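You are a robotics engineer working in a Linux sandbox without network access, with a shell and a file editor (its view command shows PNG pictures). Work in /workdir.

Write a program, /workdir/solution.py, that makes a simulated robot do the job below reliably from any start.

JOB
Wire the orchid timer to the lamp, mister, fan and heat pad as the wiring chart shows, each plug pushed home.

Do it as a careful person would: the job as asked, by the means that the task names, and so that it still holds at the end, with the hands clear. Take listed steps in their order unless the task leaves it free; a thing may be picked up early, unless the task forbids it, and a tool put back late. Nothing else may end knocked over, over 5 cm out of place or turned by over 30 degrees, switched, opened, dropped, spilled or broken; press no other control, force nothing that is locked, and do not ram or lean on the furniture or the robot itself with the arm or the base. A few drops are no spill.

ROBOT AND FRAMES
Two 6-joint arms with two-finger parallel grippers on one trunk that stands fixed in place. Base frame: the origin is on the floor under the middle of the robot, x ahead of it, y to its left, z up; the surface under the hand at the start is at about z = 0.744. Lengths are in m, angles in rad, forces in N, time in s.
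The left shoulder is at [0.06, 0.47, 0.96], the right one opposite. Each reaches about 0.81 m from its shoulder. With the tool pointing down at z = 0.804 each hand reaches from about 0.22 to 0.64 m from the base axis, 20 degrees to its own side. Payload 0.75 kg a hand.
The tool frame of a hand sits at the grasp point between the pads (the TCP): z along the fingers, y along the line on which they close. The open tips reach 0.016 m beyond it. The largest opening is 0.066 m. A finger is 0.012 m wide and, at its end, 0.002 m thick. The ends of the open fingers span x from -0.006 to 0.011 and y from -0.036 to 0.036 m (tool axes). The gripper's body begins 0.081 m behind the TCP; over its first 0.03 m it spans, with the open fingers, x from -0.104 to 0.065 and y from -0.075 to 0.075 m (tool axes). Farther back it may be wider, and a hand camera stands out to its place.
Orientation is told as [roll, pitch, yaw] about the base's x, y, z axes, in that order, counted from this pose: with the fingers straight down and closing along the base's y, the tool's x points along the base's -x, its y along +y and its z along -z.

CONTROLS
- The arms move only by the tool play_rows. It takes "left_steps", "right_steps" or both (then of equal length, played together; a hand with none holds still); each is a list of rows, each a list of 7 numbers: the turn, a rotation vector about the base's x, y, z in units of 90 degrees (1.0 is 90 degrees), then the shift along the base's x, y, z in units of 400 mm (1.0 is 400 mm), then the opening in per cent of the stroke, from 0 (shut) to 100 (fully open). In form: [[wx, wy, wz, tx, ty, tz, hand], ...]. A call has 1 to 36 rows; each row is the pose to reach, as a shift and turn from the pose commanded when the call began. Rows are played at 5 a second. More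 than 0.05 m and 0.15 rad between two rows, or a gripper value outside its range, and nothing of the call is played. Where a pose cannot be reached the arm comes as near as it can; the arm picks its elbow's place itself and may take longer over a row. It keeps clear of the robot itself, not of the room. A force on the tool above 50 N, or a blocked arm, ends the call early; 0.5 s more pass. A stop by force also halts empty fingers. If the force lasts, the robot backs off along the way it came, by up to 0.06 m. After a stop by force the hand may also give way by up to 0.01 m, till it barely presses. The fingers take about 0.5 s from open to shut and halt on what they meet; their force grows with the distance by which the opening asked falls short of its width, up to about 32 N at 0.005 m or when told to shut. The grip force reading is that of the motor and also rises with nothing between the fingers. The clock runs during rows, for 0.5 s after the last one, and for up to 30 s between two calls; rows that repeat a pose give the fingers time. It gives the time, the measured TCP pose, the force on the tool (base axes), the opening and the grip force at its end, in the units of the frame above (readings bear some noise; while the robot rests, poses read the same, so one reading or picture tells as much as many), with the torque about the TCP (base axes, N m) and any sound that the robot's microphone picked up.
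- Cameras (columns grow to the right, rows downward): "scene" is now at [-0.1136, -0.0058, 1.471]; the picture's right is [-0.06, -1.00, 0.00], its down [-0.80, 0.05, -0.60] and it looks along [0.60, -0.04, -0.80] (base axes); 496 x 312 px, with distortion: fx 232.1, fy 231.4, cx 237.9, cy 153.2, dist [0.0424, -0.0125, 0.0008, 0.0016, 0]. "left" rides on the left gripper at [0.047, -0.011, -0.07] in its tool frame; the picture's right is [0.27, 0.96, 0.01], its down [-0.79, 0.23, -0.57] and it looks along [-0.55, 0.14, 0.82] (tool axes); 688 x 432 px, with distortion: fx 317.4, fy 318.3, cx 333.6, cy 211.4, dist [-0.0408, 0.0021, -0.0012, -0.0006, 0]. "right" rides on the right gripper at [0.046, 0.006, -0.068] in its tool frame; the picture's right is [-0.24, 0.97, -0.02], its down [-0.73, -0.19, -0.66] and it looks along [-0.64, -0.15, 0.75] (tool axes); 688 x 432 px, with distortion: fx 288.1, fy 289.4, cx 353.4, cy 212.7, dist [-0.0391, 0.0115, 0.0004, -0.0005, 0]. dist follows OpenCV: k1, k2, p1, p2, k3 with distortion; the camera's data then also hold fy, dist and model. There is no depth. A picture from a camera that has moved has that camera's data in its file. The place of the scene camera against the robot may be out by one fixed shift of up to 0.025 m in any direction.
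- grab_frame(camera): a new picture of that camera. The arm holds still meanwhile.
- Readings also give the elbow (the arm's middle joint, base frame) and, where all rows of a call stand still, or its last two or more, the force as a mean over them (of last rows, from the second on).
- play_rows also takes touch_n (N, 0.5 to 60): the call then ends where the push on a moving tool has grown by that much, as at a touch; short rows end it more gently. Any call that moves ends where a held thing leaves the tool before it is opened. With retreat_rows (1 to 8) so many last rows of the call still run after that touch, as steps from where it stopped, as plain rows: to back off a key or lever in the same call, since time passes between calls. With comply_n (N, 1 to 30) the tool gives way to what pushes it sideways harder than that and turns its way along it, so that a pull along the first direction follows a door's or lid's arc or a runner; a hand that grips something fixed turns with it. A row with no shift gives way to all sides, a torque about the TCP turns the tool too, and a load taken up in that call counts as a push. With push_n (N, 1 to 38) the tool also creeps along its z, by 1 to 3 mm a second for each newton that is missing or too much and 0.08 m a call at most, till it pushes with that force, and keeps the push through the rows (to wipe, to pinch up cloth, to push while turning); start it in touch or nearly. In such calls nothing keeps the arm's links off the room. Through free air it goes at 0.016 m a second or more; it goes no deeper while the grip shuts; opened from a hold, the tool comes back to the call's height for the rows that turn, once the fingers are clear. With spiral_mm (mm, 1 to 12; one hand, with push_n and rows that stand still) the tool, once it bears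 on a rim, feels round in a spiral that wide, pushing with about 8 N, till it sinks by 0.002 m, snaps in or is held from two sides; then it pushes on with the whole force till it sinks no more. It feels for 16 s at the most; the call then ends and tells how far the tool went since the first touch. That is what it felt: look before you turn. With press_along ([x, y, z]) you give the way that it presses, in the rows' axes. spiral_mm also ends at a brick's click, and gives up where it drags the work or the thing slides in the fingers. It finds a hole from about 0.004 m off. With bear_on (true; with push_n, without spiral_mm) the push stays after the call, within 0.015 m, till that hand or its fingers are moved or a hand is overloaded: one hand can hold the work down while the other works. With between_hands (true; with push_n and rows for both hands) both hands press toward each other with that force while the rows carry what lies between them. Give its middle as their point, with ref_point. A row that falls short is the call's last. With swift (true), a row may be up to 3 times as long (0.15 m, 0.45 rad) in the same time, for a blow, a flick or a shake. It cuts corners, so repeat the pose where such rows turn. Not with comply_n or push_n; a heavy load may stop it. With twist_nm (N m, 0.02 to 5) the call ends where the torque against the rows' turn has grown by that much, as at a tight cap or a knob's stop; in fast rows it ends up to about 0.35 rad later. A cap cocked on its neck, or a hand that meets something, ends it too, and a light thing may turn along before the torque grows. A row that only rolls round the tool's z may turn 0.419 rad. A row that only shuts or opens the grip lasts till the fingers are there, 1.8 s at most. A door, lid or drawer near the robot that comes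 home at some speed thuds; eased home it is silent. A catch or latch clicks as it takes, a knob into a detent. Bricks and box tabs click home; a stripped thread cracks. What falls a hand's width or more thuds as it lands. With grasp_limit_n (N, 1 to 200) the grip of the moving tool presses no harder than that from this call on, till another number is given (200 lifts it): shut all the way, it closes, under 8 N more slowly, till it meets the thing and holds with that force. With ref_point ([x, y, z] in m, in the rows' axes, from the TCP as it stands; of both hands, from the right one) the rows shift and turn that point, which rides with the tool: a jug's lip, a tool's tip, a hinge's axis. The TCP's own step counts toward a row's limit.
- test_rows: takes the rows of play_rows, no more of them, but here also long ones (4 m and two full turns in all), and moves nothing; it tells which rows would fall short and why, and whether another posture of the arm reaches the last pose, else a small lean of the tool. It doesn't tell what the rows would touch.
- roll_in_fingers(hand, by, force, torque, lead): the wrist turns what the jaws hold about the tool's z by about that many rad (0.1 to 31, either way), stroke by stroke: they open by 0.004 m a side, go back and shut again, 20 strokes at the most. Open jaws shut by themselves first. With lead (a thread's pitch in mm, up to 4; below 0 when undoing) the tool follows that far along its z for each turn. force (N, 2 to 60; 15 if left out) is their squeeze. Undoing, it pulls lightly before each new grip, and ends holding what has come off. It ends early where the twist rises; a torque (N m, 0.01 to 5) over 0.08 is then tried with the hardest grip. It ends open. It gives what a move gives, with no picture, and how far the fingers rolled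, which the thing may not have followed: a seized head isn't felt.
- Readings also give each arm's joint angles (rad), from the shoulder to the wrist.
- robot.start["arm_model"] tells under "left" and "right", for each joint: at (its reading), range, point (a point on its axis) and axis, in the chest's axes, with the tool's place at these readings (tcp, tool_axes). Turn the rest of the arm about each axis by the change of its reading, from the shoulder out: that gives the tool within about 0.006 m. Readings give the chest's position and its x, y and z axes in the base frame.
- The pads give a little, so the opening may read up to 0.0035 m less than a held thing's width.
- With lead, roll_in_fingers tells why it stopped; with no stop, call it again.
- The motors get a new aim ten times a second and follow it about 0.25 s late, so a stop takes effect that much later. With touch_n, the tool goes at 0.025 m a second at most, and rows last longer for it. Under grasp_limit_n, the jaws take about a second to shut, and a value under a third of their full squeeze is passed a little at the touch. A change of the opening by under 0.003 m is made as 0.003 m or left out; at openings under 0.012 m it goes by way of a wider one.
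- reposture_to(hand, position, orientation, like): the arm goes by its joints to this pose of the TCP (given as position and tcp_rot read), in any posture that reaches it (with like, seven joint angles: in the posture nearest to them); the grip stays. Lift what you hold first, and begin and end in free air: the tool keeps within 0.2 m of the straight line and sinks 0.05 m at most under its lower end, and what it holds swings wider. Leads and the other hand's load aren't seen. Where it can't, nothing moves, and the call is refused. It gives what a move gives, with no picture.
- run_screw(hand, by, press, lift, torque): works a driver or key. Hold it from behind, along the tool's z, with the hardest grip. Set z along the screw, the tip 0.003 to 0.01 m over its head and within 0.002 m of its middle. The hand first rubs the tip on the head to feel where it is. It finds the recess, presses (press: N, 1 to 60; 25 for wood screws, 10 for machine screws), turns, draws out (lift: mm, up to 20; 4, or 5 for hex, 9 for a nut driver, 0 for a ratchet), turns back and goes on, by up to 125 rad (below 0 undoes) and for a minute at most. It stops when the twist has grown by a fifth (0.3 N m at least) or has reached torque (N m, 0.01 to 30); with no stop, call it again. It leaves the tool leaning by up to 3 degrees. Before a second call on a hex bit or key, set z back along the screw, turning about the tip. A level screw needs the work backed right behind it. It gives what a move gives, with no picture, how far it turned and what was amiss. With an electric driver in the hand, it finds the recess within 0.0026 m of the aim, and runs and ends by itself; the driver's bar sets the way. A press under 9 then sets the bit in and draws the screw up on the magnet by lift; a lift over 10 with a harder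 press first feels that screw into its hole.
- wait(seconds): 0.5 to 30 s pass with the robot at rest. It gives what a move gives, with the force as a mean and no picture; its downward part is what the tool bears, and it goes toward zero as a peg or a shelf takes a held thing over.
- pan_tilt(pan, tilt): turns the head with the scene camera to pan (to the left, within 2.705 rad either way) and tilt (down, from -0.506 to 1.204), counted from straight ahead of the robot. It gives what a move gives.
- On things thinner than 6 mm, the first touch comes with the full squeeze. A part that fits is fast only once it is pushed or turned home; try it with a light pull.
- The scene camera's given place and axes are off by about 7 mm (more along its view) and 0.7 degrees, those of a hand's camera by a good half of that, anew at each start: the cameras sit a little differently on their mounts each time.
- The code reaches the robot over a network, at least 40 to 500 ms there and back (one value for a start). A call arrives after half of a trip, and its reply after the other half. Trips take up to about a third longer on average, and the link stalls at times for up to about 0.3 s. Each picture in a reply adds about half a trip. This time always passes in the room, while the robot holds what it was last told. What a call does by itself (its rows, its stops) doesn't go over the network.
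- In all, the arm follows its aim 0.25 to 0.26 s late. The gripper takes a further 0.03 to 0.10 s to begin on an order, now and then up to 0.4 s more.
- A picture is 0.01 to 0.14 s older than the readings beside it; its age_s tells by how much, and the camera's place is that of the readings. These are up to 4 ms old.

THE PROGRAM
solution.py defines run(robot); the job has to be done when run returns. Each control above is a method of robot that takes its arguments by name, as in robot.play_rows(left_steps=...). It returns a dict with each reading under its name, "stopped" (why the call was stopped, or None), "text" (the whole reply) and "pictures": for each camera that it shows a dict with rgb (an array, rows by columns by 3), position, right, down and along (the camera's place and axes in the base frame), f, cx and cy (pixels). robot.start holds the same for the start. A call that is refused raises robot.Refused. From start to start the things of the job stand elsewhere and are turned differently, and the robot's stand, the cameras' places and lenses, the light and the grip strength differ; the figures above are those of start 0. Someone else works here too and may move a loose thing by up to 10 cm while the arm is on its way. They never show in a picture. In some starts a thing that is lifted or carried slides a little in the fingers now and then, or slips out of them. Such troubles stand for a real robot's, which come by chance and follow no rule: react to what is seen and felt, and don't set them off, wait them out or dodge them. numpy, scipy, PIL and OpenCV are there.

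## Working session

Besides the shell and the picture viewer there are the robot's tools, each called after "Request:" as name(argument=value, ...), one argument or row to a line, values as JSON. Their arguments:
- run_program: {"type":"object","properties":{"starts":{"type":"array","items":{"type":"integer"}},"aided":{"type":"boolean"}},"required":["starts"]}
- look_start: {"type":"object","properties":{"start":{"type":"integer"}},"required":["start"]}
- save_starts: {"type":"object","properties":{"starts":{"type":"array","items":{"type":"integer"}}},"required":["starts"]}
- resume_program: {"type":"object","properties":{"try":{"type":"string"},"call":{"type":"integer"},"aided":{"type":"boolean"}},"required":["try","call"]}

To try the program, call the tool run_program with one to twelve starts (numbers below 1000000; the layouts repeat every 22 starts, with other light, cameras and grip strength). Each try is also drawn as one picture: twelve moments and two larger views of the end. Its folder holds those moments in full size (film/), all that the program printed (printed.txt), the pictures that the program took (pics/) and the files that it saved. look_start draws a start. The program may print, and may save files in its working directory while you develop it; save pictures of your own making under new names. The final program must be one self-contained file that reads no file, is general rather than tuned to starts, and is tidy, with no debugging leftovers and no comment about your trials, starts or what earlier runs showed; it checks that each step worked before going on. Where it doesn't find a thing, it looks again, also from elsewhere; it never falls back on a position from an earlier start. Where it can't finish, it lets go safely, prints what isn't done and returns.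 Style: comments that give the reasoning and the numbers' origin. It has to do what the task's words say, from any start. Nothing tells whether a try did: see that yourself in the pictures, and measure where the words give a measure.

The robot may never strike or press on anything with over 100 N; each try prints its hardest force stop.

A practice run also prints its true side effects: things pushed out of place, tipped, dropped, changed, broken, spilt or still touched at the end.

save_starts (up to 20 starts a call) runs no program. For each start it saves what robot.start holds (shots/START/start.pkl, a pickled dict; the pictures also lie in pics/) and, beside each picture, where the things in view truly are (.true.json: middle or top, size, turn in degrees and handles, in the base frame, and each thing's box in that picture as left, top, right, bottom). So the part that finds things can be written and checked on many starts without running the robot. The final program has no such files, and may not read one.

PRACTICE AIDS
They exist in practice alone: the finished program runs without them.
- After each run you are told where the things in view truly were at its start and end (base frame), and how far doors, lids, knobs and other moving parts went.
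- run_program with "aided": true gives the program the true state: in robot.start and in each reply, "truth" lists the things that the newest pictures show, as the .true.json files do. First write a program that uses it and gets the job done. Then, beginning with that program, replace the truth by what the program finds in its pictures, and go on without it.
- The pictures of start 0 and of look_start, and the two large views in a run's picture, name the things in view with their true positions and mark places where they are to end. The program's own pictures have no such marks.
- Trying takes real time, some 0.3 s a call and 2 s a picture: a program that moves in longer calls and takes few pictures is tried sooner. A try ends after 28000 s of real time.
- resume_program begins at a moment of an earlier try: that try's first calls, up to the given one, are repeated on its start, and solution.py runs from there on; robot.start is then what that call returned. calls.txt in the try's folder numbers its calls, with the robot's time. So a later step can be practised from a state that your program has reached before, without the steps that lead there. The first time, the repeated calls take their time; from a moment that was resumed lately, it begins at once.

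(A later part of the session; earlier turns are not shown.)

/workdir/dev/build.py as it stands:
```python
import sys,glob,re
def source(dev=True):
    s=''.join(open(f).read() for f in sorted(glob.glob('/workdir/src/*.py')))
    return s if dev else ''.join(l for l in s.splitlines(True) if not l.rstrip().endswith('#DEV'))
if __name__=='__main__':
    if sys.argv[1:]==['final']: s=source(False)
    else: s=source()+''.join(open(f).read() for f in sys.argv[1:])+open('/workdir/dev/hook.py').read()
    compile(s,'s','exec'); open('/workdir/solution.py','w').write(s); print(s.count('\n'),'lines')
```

```bash
cd /workdir && cat src/f_plan.py && cat dev/lab.py
```

```text
# ---------------------------------------------------------------- what to do next

TILTS = np.arange(-10, 36, 2.5) * DEG
LEANS = np.arange(-35, 36, 5) * DEG
NARROW = 0.021  # the opening that takes a plug with 4 mm to spare on each side

# The arm takes the plug with this hold, at the grasp (the plug itself or a place on its cable), and pushes
# it into the port if the step is direct. If not, or if that fails, it lays the plug down at the spot.
Step = collections.namedtuple("Step", "cost arm plug hold grasp spot port direct", defaults=[None] * 7)


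def hold_at(tilt, backward=False):
    """The hold on a plug that is taken off the table with the finger tips just touching it.
    The pads then bear a little behind the body's middle, which leaves its front free."""
    axes = np.swapaxes(hand_axes(np.pi * backward, tilt), -1, -2)
    pad, down = np.array([0, 0, 0.0105]), -axes[..., Z]
    lowest = np.max(down @ (np.array([[0.011, 0, 0.016], [-0.0015, 0, 0.016]]) - pad).T, -1)
    return Pose(pad + (lowest - BODY[Z])[..., None] * down, axes)


def strain(arm, position, axes):
    """A cost for working at these poses: 0 if easy, infinite if the arm cannot get there and away again."""
    joints = arm.joints_for(position, axes)
    cost = (np.maximum((joints[..., 2] - 1.0) / -0.2, 0) ** 2 + np.maximum((joints[..., 4] - 0.5) / -0.15, 0) ** 2
            + np.maximum((abs(joints[..., 3]) - 1.2) / 0.6, 0) ** 2)
    away = [arm.joints_for(position + 0.05 * way, axes) for way in (UP, -axes[..., Z])]
    return np.where(comfortable(np.array(away + [joints])).all(0), cost, np.inf)


def crowding(clearance, least, ample):
    """A cost that rises from 0 at ample clearance to 2 at the least that will do, and is infinite below."""
    return np.where(clearance < least, np.inf, 2 * np.maximum((ample - clearance) / (ample - least), 0) ** 2)


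def twists(plug, places):
    """Whether a plug would be carried over its own lead on the way to these places, which leaves a twist in it."""
    own = np.vstack([plug.cable[15:], plug.mate.to_base(grid([-0.01, 0, 0.01], [0], [0]))])
    return cKDTree(own[:, :2]).query(np.linspace(plug.centre, places, 40)[..., :2])[0].min(0) < 0.007


def crossed(plug):
    """Whether the two halves of a plug's lead cross or touch."""
    return cKDTree(plug.cable[:30, :2]).query(plug.cable[50:, :2])[0].min(initial=1) < 0.005


def cheapest(steps):
    return min(steps, key=lambda step: step.cost, default=Step(np.inf))


class Planner:
    """Chooses the next step from a survey. The longer the job has stalled, the
    more it puts up with, and the more chance has a say, so that it tries something else."""

    def __init__(self, survey, arms, solids, wiring, stalls):
        self.board, self.plugs, self.arms, self.stalls = survey.board, survey.plugs, arms, stalls
        self.partner = dict(wiring + [pair[::-1] for pair in wiring])
        self.seated = {plug.port: plug for plug in self.plugs if plug.port is not None}
        self.free = frozenset(self.partner) - set(self.seated)
        self.loose = [plug for plug in self.plugs if plug.port is None]
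        self.table = self.board.origin[Z] - PORT_HEIGHT
        box = grid(np.linspace(-0.03, 0.012, 8), [-0.007, 0.007], [-0.007, 0.007])
        self.solids = {port: plug.to_base(box) for port, plug in self.seated.items()}
        self.solids["room"] = np.vstack([solids, survey.clutter, survey.clutter + 0.015 * UP])

    def whim(self, *shape):
        return 3 * max(self.stalls - 1, 0) * np.random.random(shape)

    # What a pose of the hand costs.

    def litter(self, but, stretch):
        """The ground plan of the loose plugs and the cables, but for one plug and a stretch of its cable.
        The sides of the fingers would brush these aside; only their tips must not come down on them."""
        outline = np.vstack([grid(np.linspace(-1, 1, 6), [-1, 1], [0]) * (BODY - 0.002), grid([-0.018, 0.019], [0], [0])])
        points = [plug.to_base(outline) for plug in self.loose if plug is not but] + [np.delete(but.cable, stretch, 0)]
        points += [plug.cable[:len(plug.cable) // 2 + 1] for plug in self.plugs if but not in (plug, plug.mate)]
        return np.vstack(points) * [1, 1, 0] + (self.table + 0.004) * UP

    def cost_at(self, arm, position, axes, port=None):
        solids = np.vstack([points for name, points in self.solids.items() if name != port])
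        near = solids[length(solids - position.reshape(-1, 3)[0]) < 0.25]
        lowest = position[..., Z] + np.min(axes[..., Z, :] @ BODY_CORNERS.T, -1)
        return strain(arm, position, axes) + crowding(
            np.minimum(hand_clearance(position, axes, NARROW, near), lowest - self.table - 0.005), 0.001, 0.008)

    def table_costs(self, arm, holds, thing, litter):
        """The cost of each of these holds on something that lies on the table."""
        position, axes = holds.tool_pose(thing.centre, thing.axes)
        least = -0.002 * max(self.stalls - 2, 0)
        return self.cost_at(arm, position, axes) + crowding(hand_clearance(position, axes, NARROW, litter), least, 0.004)

    def lean_costs(self, arm, holds, port):
        """The cost of each lean of the hand, with these holds on a plug that sits in the port."""
        position, axes = holds.tool_pose(plug_in(self.board, port).centre, self.board.axes @ turn(X, -LEANS))
        return self.cost_at(arm, position, axes, port) + (LEANS / 0.5) ** 2

    @functools.lru_cache(16)
    def port_costs(self, arm, port):
        """The cost of each tilt and lean of the hand at the port."""
        # The waist is the softest joint, so the push should have little lever about it.
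        lever = self.board.to_board(arm.shoulder)[Y] - PORTS[port, Y]
        return self.lean_costs(arm, hold_at(TILTS[:, None]), port) + (lever / 0.4) ** 4 + ((TILTS[:, None] - 0.38) / 0.25) ** 2

    def lean_for(self, arm, hold, port):
        costs = self.lean_costs(arm, hold, port)
        if costs.min() == np.inf:
            raise Trouble("a plug sat too badly in the fingers to reach its port")
        return LEANS[costs.argmin()]

    # The kinds of step.

    @functools.lru_cache(32)
    def picking_costs(self, arm, plug, alone):
        """The cost of each tilt of the hand at a loose plug, or what it would be with the other leads gone."""
        return self.table_costs(arm, hold_at(TILTS), plug, np.zeros((0, 3)) if alone else self.litter(plug, slice(4)))

    def seating(self, plug, port, arms=None, alone=False):
        """The best way to take a loose plug straight to a port."""
        steps = []
        for arm in (arms or self.arms) if plug.doubt < np.inf else ():
            at_port = self.port_costs(arm, port).min(1)
            # The hold may come out a little different, so the next tilts should do as well.
            costs = (self.picking_costs(arm, plug, alone) + self.whim(len(TILTS))
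                     + at_port + 3 * np.isinf(ndimage.maximum_filter(at_port, 3)))
            steps.append(Step(costs.min(), arm, plug, hold_at(TILTS[costs.argmin()]), plug, plug, port, True))
        return cheapest(steps)

    def takings(self, plug, arms):
        """All ways to get hold of a plug. Where the fingers cannot get at a loose one, its cable will do."""
        if plug.port is not None:
            return [Step(min(cost, 1000), arm, plug, hold_at(tilt), plug) for arm in arms
                    for tilt, cost in zip(TILTS, np.min(self.port_costs(arm, plug.port) + 50 * abs(LEANS - plug.lean), 1))]
        grasps = [(plug.doubt / 2 + self.whim(), plug, self.litter(plug, slice(4)))]
        for index in range(3, len(plug.cable) // 2 - 3, 2):
            grasp = Plug([*plug.cable[index, :2], self.table + BODY[Z]], bearing(plug.cable[index - 1] - plug.cable[index + 1]))
            grasp.cable = plug.cable[index:]
            aloft = max(plug.cable[index, Z] - grasp.centre[Z], 0)
            # Close to a crossing it may be the wrong cable.
            litter = self.litter(plug, slice(max(index - 6, 0), index + 7))
            lonely = min(length(litter - grasp.centre).min(), 0.03)
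            grasps.append((12 + 0.3 * index + 300 * aloft - 200 * lonely + self.whim(), grasp, litter))
        tilts = TILTS[:14:3]
        return [Step(extra + cost + 3 * backward + abs(tilt - 0.15), arm, plug, hold_at(tilt, backward), grasp)
                for (extra, grasp, litter), arm, backward in itertools.product(grasps, arms, (False, True))
                for tilt, cost in zip(tilts, self.table_costs(arm, hold_at(tilts, backward), grasp, litter))]

    def shifting(self, plug, port, arms=None):
        """The best way to lay a plug on a free spot, pointing at the board, from which it can go to the port."""
        litter = self.litter(plug, slice(50))
        spans = np.arange(-0.22, -0.07, 0.02), np.arange(-0.32, 0.33, 0.02), [BODY[Z] - PORT_HEIGHT], np.linspace(-0.8, 0.8, 5)
        options = grid(*spans)
        centres, headings = self.board.to_base(options[:, :3]), self.board.heading + options[:, 3]
        axes, way = turn(Z, headings), length(centres - plug.centre)
        room = cKDTree(np.vstack([litter, *self.solids.values()])[:, :2]).query(centres[:, :2])[0]
        distance = length(options[:, :3] - PORTS[port])
        costs = (150 * np.maximum(0.045 - room, 0) + 5 * distance + abs(options[:, 3])
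                 + 100 * np.maximum(0.06 - way, 0) + 10 * way + 3 * twists(plug, centres) + self.whim(len(way))
                 + sum(self.harm(centres, other, other != self.partner[port]) for other in self.free - {port}) / 5)
        # The way on to the port is reckoned for all spots by the arms' reach, and for the best ones also by the room there.
        tool_poses = hold_at(TILTS).tool_pose(centres[:, None], axes[:, None])
        reach_costs = np.min([strain(arm, *tool_poses) + self.port_costs(arm, port).min(1) for arm in self.arms], (0, 2))
        # Its cable will shift the plug by a centimetre or two and turn it by up to 60 degrees, so the spots nearby count too.
        bounded = np.minimum(reach_costs / 2, 20 + 50 * distance).reshape(*map(len, spans))
        costs += ndimage.uniform_filter(bounded, (3, 3, 1, 9)).ravel()

        @functools.cache
        def onward(index):
            spot = Plug(centres[index], headings[index])
            cost = np.min([self.table_costs(arm, hold_at(TILTS), spot, litter) + self.port_costs(arm, port).min(1) for arm in self.arms])
            return min(cost - min(reach_costs[index], 20), 20) / 2

        best = Step(np.inf)
        for step in sorted(self.takings(plug, arms or self.arms), key=lambda step: step.cost)[:25]:
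            # Drawn by its cable, a plug trails behind the hand as on a stiff drawbar, which points back to where it lay.
            drawbar = plug.centre - step.grasp.centre
            places = centres - length(drawbar) * axes[..., X]
            turned = headings + (0 if step.grasp is plug else wrap(step.grasp.heading - bearing(drawbar)))
            positions, tool_axes = step.hold.tool_pose(places, turn(Z, turned))
            totals = (step.cost + costs + strain(step.arm, positions, tool_axes)
                      + length(drawbar) * (100 * abs(wrap(bearing(plug.centre - places) - headings)) + 50 * abs(wrap(bearing(drawbar) - headings))))
            if plug.mate.port is not None:
                tether = CABLE_LENGTH - Survey.STEP * (len(plug.cable) - len(step.grasp.cable))
                totals[length(places - plug.mate.centre) > 0.9 * tether] = np.inf
            for index in totals.argsort()[:100]:
                if totals[index] < best.cost:
                    cost = totals[index] + onward(index) + self.cost_at(step.arm, positions[index], tool_axes[index])
                    best = cheapest([best, step._replace(cost=cost, spot=Plug(places[index], turned[index]), port=port)])
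        return best

    def amended(self, step):
        """The step for the same arm, now that the plug's pose is known from close by."""
        self.picking_costs.cache_clear()
        new = self.seating(step.plug, step.port, [step.arm]) if step.direct else Step(np.inf)
        new = new if new.cost < np.inf else self.shifting(step.plug, step.port, [step.arm])
        if new.cost == np.inf:
            raise Trouble("a plug lay so that the hand could not take it")
        return new

    # The choice.

    def miswired(self):
        """Seated plugs that are known to share a lead, or a line of the chart, with the wrong one."""
        return [plug for port, plug in self.seated.items() if plug.certainty > max(10 - 3 * self.stalls, 2) and plug.mate.port != self.partner[port]
                and (plug.mate.port is not None or self.partner[port] in self.seated)]

    def harm(self, centres, port, last):
        """What it costs if plugs still lie at these places when the port is filled. Right under it they could
        hardly be seen or taken. If it is the last of its line, the lead settles on about half an ellipse; a plug
        under that is hard to take, and one within it would lift the loop when it is taken out."""
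        places, sides = self.board.to_board(centres)[..., :2], PORTS[[port, self.partner[port]], Y]
        half_axes = np.array([np.sqrt((0.94 * CABLE_LENGTH) ** 2 - min(np.ptp(sides), 0.35) ** 2), np.ptp(sides)]) / 2
        near, within = (length((places - [-0.035, sides.mean()]) / (half_axes + margin)) < 1 for margin in (0.025, -0.025))
        return 12 * (length((places - PORTS[port, :2]) / [0.115, 0.042]) < 1) + last * (6 * near - 3 * within)

    def sweep(self, plug, port, other):
        """What it costs if the other plug is still loose when this one is carried to the port. Where their cables cross,
        this one's may be the lower. It then sweeps the other toward the board, the farther the nearer both are to the crossing."""
        own, others = np.nonzero(length(plug.cable[:40, None, :2] - other.cable[:60, :2]) < 0.005)
        share = np.max((1 - own / 40) * (1 - others / 60), initial=0) * (other is not plug.mate)
        return 200 * max(share * length(self.board.to_board(plug.centre) - PORTS[port]) + min(self.board.to_board(other.centre)[X] + 0.04, 0), 0)

    def effort(self, plug, port, alone=True):
        """What it takes to get a plug to a port, with a stop on the way if need be."""
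        # With its ends the wrong way round, the cable would be left with a loop in it.
        winding = (wrap(np.diff(bearing(np.diff(plug.cable, axis=0)))).sum()
                   + wrap(plug.heading - self.board.heading) - wrap(plug.mate.heading - self.board.heading))
        return (min(self.seating(plug, port, alone=alone).cost, 14) + 15 * length(self.board.to_board(plug.centre) - PORTS[port])
                + 12 * ((winding > 0) != (port < self.partner[port])))

    def plans(self):
        """For each (plug, port) that could be done next, the best order of the rest of the job; the best plan first."""
        pairs = list(itertools.product(self.loose, self.free))
        effort = {pair: self.effort(*pair) for pair in pairs}
        # A plug that has to be drawn into the open anyway should be drawn early, while few cables are about.
        stuck = {plug for plug in self.loose if all(self.picking_costs(arm, plug, True).min() == np.inf for arm in self.arms)}
        harm = {(plug, port, last): self.harm(plug.centre, port, last) + 2 * (plug in stuck) for plug, port in pairs for last in (False, True)}
        sweep = {(*pair, other): self.sweep(*pair, other) for pair in pairs for other in self.loose}
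        # If a lead's ends are crossed, the first takes the second along; better to a unit than in among the timer's plugs.
        beginning = {(plug, port): 20 * twists(plug, plug_in(self.board, port).to_base([-0.03, 0, 0]))
                     + 25 * (crossed(plug) and port in TIMER_PORTS) + 30 * (plug.mate in stuck and self.stalls > 0) for plug, port in pairs}
        # One lead should be finished before the next is begun, all the more if they could be mixed up.
        juggling = 5 if all(plug.certainty > SURE for plug in self.loose) else 10

        @functools.cache
        def options(loose, free, owed):
            """Owed are the second ends of the leads that are begun."""
            fresh = [(plug, port) for plug, port in pairs
                     if len(owed) < 2 + (self.stalls > 2) and {plug, plug.mate} <= loose and {port, self.partner[port]} <= free]
            found = []
            for plug, port in [*owed, *fresh]:
                last = (plug, port) in owed
                then_owed = owed - {(plug, port)} if last else owed | {(plug.mate, self.partner[port])}
                cost, rest = next(iter(options(loose - {plug}, free - {port}, then_owed)), (0, []))
                cost += (effort[plug, port] + sum(harm[other, port, last] + sweep[plug, port, other] for other in loose - {plug})
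                         + (0 if last else beginning[plug, port] + juggling * len(owed)))
                found.append((cost, [(plug, port)] + rest))
            return sorted(found, key=lambda option: option[0])

        def rank(option):
            cost, ((plug, port), *_) = option
            return cost - effort[plug, port] + self.effort(plug, port, False) + min(plug.doubt, 5) + 2 * self.whim()

        owed = frozenset((plug, port) for plug, port in pairs if plug.mate.port == self.partner[port])
        self.ranked = sorted((round(rank(o), 1) for o in options(frozenset(self.loose), self.free, owed)))  #DEV
        return [plan for _, plan in sorted(options(frozenset(self.loose), self.free, owed), key=rank)]

    def steps(self, faulty):
        """Steps that would help, the most wanted first. Some may be impossible."""
        # Of faulty plugs, those of the units come out first; at the timer there is less room.
        for plug in sorted(faulty, key=lambda plug: plug.port in TIMER_PORTS):
            yield self.shifting(plug, plug.port)
        for (plug, port), *rest in self.plans():
            for other, its_port in rest:
                if self.harm(other.centre, port, False) and self.stalls < 4:
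                    yield self.shifting(other, its_port)
            if self.stalls < 3 or np.random.random() < 0.7:
                yield self.seating(plug, port)
            yield self.shifting(plug, port)
        # A lead that is free at both ends can be drawn out farther.
        for plug in self.loose:
            if plug.mate.port is not None and self.stalls >= 1:
                yield self.shifting(plug.mate, plug.mate.port)

    def next_step(self, faulty):
        for step in self.steps(faulty):
            if step.cost < np.inf:
                return step
        raise Trouble("no plug that is still to go in was found within reach")
import sys,os,glob,pickle,json,time; sys.path.insert(0,'/workdir/dev')
for _f in sorted(glob.glob('/workdir/src/*.py')): exec(compile(open(_f).read(),_f,'exec'))
from mont import mont,save
np.set_printoptions(suppress=True,linewidth=200,precision=4)
LOG=[0]
def loadlog(run,pics=True):
    L=pickle.load(open(run+'/log.pkl','rb')); F={c:sorted(glob.glob(f'{run}/pics/*_{c}.png'),key=lambda f:int(os.path.basename(f).split('_')[0])) for c in('left','right','scene')}
    for n,k,r in L:
        if isinstance(r,str): continue
        for c,p in r['pictures'].items():
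            p['file']=F[c].pop(0)
            if pics: p['rgb0']=p.get('rgb'); p['rgb']=cv2.imread(p['file'])[...,::-1]
    return L
class End(BaseException): pass
class Replay:
    class Refused(Exception): pass
    def __init__(s,run,upto=None): s.L=loadlog(run); s.start=s.L[0][2]; s.i=0; s.upto=upto or len(s.L)
    def __getattr__(s,n):
        def f(**k):
            s.i+=1; LOG[:]=[s.i]
            if s.i>=s.upto or s.L[s.i][0]!=n: raise End(s.i)
            r=s.L[s.i][2]
            if isinstance(r,str): raise s.Refused(r)
            return r
        return f
def t5(run):
    R=Replay(run); o=pickle.load(open(run+'/out.pkl','rb')); arms=[Arm(R,n) for n in('left','right')]; A={a.name:a for a in arms}
    def look(n,i): R.i=i-1; return A[n].look()
    o['scene']=Picture([r for n,k,r in R.L if k.get('camera')=='scene'][0]['pictures']['scene'])
    cal=Calibration(find_board(o['scene']),arms)
    for a in arms: P=o['cal'][a.name]=[look(a.name,i) for i in o['cal'][a.name]]; a.find_fingers(P); cal.fit(a,P)
    for k in('survey','chart'): o[k]=[(A[n],look(n,i)) for n,i in o[k]]
    T={}
    for n,k,r in R.L:
        for t in r.get('truth',[]):
            if t['name']=='barrel plug' and all(length(np.array(c)-t['centre'])>.006 for c in T): T[tuple(t['centre'])]=t
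    o['plugs']=list(T.values()); o['pairs']={(t[1]['centre'][1],t[2]['centre'][1]) for n,k,r in R.L for L in [r.get('truth',[])] for t in zip(L,L[1:],L[2:]) if [x['name'] for x in t]==['black lead','barrel plug','barrel plug']}
    return R,arms,cal,o
def draw(S,k=1.):
    im=np.dstack([(255-S.dark.max(0)*120).astype(np.uint8)]*3); b=S.board; px=lambda P:((b.to_board(P)-S.CORNER)[:,1::-1]/S.CELL).round().astype(np.int32); done=set(); col=iter([(255,0,0),(0,160,0),(0,0,255),(200,0,200)]+[(0,0,0)]*9)
    for u in px(S.clutter): cv2.circle(im,tuple(map(int,u)),1,(255,150,0))
    for p in S.plugs:
        if p in done: continue
        c=next(col); done|={p,p.mate}
        if p.mate: cv2.polylines(im,[px(p.cable)],False,c)
        for e in filter(None,(p,p.mate)): cv2.polylines(im,[px(e.to_base([[-.013,.007,0],[.013,.007,0],[.023,0,0],[.013,-.007,0],[-.013,-.007,0]]))],True,c)
    return cv2.resize(np.ascontiguousarray(im[::-1,::-1][:255]),None,fx=k,fy=k,interpolation=cv2.INTER_AREA)
def notes(run): return pickle.load(open(run+'/notes.pkl','rb'))[0]
def extra(r): return [l for l in r['text'].split('\n') if not l.startswith(('left','right','chest','time','head','stops so'))]
def pushlog(run,a,b):
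    L=pickle.load(open(run+'/log.pkl','rb'))
    for i,k,d in notes(run):
        if a<=i<=b and k in('push','ease'): print(i,k,d.get('force'),(d['tip']*1e3).round(1),d['felt'].round(),(d['lag']*1e3).round() if 'lag' in d else '',extra(L[i][2]))
class Run:
    """a finished dev run: arms, board, pictures by call"""
    def __init__(s,run):
        if '/' not in run: run=glob.glob('runs/*'+run.replace('s','_start'))[0]
        s.run=run; s.R=Replay.__new__(Replay); s.L=s.R.L=loadlog(run,False); s.R.upto=len(s.L); s.R.start=s.L[0][2]; s.load(0)
        if s.L[1][0]=='grab_frame' and s.L[1][1]['camera']=='left': s.load(1); s.load(2); s.R.start=dict(s.R.start,pictures={**s.L[1][2]['pictures'],**s.L[2][2]['pictures']})
        s.N,s.M=pickle.load(open(run+'/notes.pkl','rb')); s.A={n:Arm(s.R,n) for n in('left','right')}; s.arms=list(s.A.values())
        for c in s.of('cal')[-1:]:
            s.b=Board(*c['board']); s.wiring=c['wiring']
            for a,v in zip(s.arms,c['arms']): a.errors,a.camera_shift,a.glare,a.black=v; a.errors=np.r_[a.errors,np.zeros(6)][:18]; a.free_view=a.finger_distance(FULL_OPENING)
    def of(s,*kind): return [dict(d,i=i,kind=k) for i,k,d in s.N if k in kind]
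    def load(s,i):
        for p in s.L[i][2]['pictures'].values(): p['rgb']=cv2.imread(p['file'])[...,::-1]
    def pic(s,i):
        s.load(i); a=s.A[s.L[i][1]['camera']]; s.R.i=i-1
        a.take([r for n,k,r in s.L[:i] if not isinstance(r,str) and a.name+'_width' in r][-1]); p=a.look(); p.arm=a; return p
    def truth(s,i,near):
        T=[t for t in s.L[i][2].get('truth',[]) if t['name']=='barrel plug']
        return min(T,key=lambda t:length(t['centre']-near)) if T else None
def crop(p,c,w=60,h=60,k=3,marks=(),gain=1.,text=''):
    c=np.round(c).astype(int); im=cv2.resize(cv2.getRectSubPix(p.rgb,(2*w+1,2*h+1),(float(c[0]),float(c[1]))),None,fx=k,fy=k,interpolation=cv2.INTER_CUBIC); im=(255*(im/255.)**(1/gain)).astype(np.uint8)
    for P,col in marks:
        for u in np.reshape(P,(-1,2)): cv2.circle(im,tuple(int(round(x)) for x in (u-c+[w+.5,h+.5])*k-.5),0 if k<2.5 else 1,col,-1)
    im=np.ascontiguousarray(im[::-1,::-1]); cv2.putText(im,str(text),(3,14),0,.45,(0,255,255)); return im
def pushes(run,v=1):
    r=Run(run); cur=None; out=[]
    for d in r.of('front','check','push','ease','after'):
        if d['kind']=='front': cur=dict(d,push=[],ease=[],check=[]); out.append(cur)
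        elif d['kind']=='after': cur['after']=d
        elif cur: cur[d['kind']].append(d)
    for c in out:
        P=c['push']
        if not P or not v: continue
        hunt=[p for p in P if p['force']<=4]; k=c['check'][0]; l=P[-1]
        print(run,c['i'],c['arm'][0],c['port'],'%.0f/%.0f'%(c['tilt']/DEG,c['lean']/DEG),'chk',((k['centre']-k['before'][0])@k['axes']*1e3).round(1),'%.2f'%k['share'],'hunt',len(hunt),' '.join('%.1f'%(p['tip'][0]*1e3) for p in P[len(hunt)-2:]),'F',l['force'],l['felt'].round(),(l['tip'][1:]*1e3).round(1),'lag1 %.0f'%(l['lag'][0]*1e3),'ease %.1f'%(c['ease'][-1]['tip'][0]*1e3) if c['ease'] else '',*[x for p in P+c['ease'] for x in extra(r.L[p['i']][2]) if x!='heard: snap'])
    return r,out
def true_leads(r,calls):
    T=[]
    for i in calls:
        L=r.L[i][2].get('truth',[])
        for t in zip(L,L[1:],L[2:]):
            if [x['name'] for x in t]==['black lead','barrel plug','barrel plug']: T.append(np.array([t[1]['centre'],t[2]['centre']]))
    return T
def surveys(run):
    r=Run(run); out=[]
    for d in r.of('survey'):
        T=true_leads(r,[i for _,i in d['views']]); P=d['plugs']; t=[]
        for j,p in enumerate(P):
            if p[3] is None: t.append('stray')
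            elif p[3]>j:
                e=np.array([p[0],P[p[3]][0]]); dd=[length(x-y) for x in T for y in(e,e[::-1])]
                t.append('%.0f'%p[4]+('' if any(x.max()<.007 for x in dd) else 'OFF' if any(x.max()<.016 for x in dd) else 'WRONG' if any(x.min()<.007 for x in dd) else '?'))
        out.append('%d:'%d['i']+','.join(t))
    print(run,*out)
def judge(r,calls,P):
    """P: list of (centre,heading,port,mate index,certainty,...)"""
    T=[]
    for t in true_leads(r,calls):
        if all(length(t-u).max()>.004 for u in T): T.append(t)
    if not T or not P: return '-'
    T=np.array(T).reshape(-1,3); C=np.array([p[0] for p in P]); off=np.zeros(3)
    for _ in range(3): idx=length(C[:,None]+off-T).argmin(1); off=np.median(T[idx]-C,0)
    err=length((C+off-T[idx])[:,:2]); t=[]
    for j,p in enumerate(P):
        if p[3] is None: t.append('stray')
        elif p[3]>j: t.append('%.0f'%p[4]+('WRONG' if idx[j]//2!=idx[p[3]]//2 or idx[j]==idx[p[3]] else '')+('OFF%.0f'%(1e3*err[[j,p[3]]].max()) if err[[j,p[3]]].max()>.007 else ''))
    return ','.join(t)
def surveys(run):
    r=Run(run); print(run,*['%d:'%d['i']+judge(r,[i for _,i in d['views']],d['plugs']) for d in r.of('survey')])
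def resurvey(r,d,earlier=()):
    V=[(r.A[n],r.pic(i)) for n,i in d['views']]; S=Survey(r.b,V); S.pair_up([plug_in(r.b,p[2]) for p in d['plugs'] if p[2] is not None],earlier); S.V=V
    S.text=judge(r,[i for _,i in d['views']],[(p.centre,p.heading,p.port,p.mate and S.plugs.index(p.mate),p.certainty) for p in S.plugs]); return S
def ortho(S,k=.0015,x=(.02,-.36),y=(.45,-.45),z=-.03):
    b=S.board; xs,ys=np.arange(*x,-k),np.arange(*y,-k); G=b.to_base(grid(xs,ys,[z])).reshape(len(xs),len(ys),3)
    Q=np.array([view_quality(a,p.joints,G) for a,p in S.V]); I=np.array([cv2.remap(p.rgb,p.project(G).astype(np.float32),None,1) for a,p in S.V])
    im=np.take_along_axis(I,Q.argmax(0)[None,...,None],0)[0].copy(); im[Q.max(0)==0]=(0,0,255); return im
def recal(r):
    """calibration again from the pictures of a run"""
    end=r.of('cal')[0]['i']; calls=[i for i,(n,k,x) in enumerate(r.L[:end+1]) if n=='grab_frame']
    sc=[i for i in calls if r.L[i][1]['camera']=='scene'][0]; r.load(sc); cal=Calibration(find_board(Picture(r.L[sc][2]['pictures']['scene'])),r.arms); cal.P={}
    for a in r.arms: a.errors=np.zeros(18)
    for a in r.arms:
        P=cal.P[a]=[r.pic(i) for i in calls if r.L[i][1]['camera']==a.name]
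        for n in range(3,len(P)+1,3): a.find_fingers(P[:n]); cal.fit(a,P[:n])
    return cal
def truth_of(r,d):
    """true leads (n,2,3) in the run's own frame"""
    if not hasattr(r,'off'):
        d0=r.of('survey')[0]; T=np.array(true_leads(r,[i for _,i in d0['views']])).reshape(-1,3); C=np.array([p[0] for p in d0['plugs']]); r.off=np.zeros(3)
        for _ in range(3): r.off=np.median(T[length(C[:,None]+r.off-T).argmin(1)]-C,0)
    T=[]
    for t in true_leads(r,[i for _,i in d['views']]):
        if all(length(t-u).max()>.006 for u in T): T.append(t)
    return np.reshape(T,(-1,2,3))-r.off
def distinct(r):
    out=[]; last=None
    for d in r.of('survey'):
        T=truth_of(r,d).reshape(-1,3)
        if last is None or len(T)!=len(last) or length(T[:,None]-last).min(1).max()>.012: out.append(d); last=T
    return out
RUNS=['012s0','012s10']+['016s%d'%s for s in(21,3,14,9)]+['018s%d'%s for s in(21,9,5,15,6,8)]
def pmap(f,L):
    import multiprocessing as mp
    cv2.setNumThreads(0)
    with mp.get_context('fork').Pool(2) as P: return P.map(f,L,1)
def asrun(r,i,clutter=True):
    d=[d for d in r.of('survey') if d['i']<=i][-1]; S=Survey(r.b,[(r.A[n],r.pic(c)) for n,c in d['views']]); S.plugs=[Plug(*p[:3],p[7]) for p in d['plugs']]
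    for q,p in zip(S.plugs,d['plugs']): q.mate,q.certainty,q.cable,q.doubt,q.sight=S.plugs[p[3]],p[4],p[5],p[6],p[8]
    return S,Planner(S,r.arms,board_solids(r.b),r.wiring,0)
RUNS=['012s0','012s10','016s14']+['018s%d'%s for s in(21,9,5,15,6,8)]+['019s%d'%s for s in(21,5,3,1,2,4,7,11)]
R020=['020s%d'%s for s in(3,1,2,12,13,16,17,18,19,20)]
```

```bash
cd /workdir; cat dev/resume.py
```

```text
exec(open('dev/lab.py').read())
# python3 dev/resume.py steps run:surveycall ... [extra.py] -> dev build that resumes with the run's calibration; prints the calls to resume from
import base64,subprocess
steps=int(sys.argv[1]); D={}
for a in sys.argv[2:]:
    if a.endswith('.py'): continue
    run,i=a.split(':'); r=Run(run); S=[d for d in r.of('survey') if d['i']<=int(i)]; d=S[-1]; c=d['views'][0][1]-1
    while r.L[c][0]!='play_rows': c-=1
    print(run,'call',c); D[r.L[c][2]['time']]=(r.of('cal')[-1],{p[2]:p[7] for p in d['plugs'] if p[2] is not None},[(p[0],p[1],p[2],p[3],p[4]) for p in S[-2:][0]['plugs']])
open('dev/_res.py','w').write('''
import pickle,base64
def _gb(self):
    D=pickle.loads(base64.b64decode(%r)); c,self.snapped,P=D[min(D,key=lambda t:abs(t-self.robot.start['time']))]
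    self.board=Board(*c['board']); self.wiring=c['wiring']
    for a,v in zip(self.arms,c['arms']): a.errors,a.camera_shift,a.glare,a.black=v; a.free_view=a.finger_distance(FULL_OPENING)
    self.plugs=[Plug(*p[:3]) for p in P]
    for q,p in zip(self.plugs,P): q.mate,q.certainty=self.plugs[p[3]],p[4]
    for a in self.arms: self.park(a)
    self.views=survey_views(self.arms,self.board); note('cal',**{k:v for k,v in c.items() if k not in('i','kind')})
Job.get_bearings=_gb
_init=Job.__init__
def _i(self,robot):
    robot.start=dict(robot.start,pictures={n:robot.grab_frame(camera=n)['pictures'][n] for n in('left','right')}); _init(self,robot)
Job.__init__=_i
_co=Job.carry_out; _n=[0]
class Enough(Exception): pass
def _c(self,*a):
    _n[0]+=1
    if _n[0]>%d: raise Enough
    _co(self,*a)
Job.carry_out=_c
_r0=run
def run(robot):
    try: _r0(robot)
    except Enough: print('enough')
'''%(base64.b64encode(pickle.dumps(D)),steps))
subprocess.run(['python3','dev/build.py','dev/_res.py']+[a for a in sys.argv[2:] if a.endswith('.py')])
```

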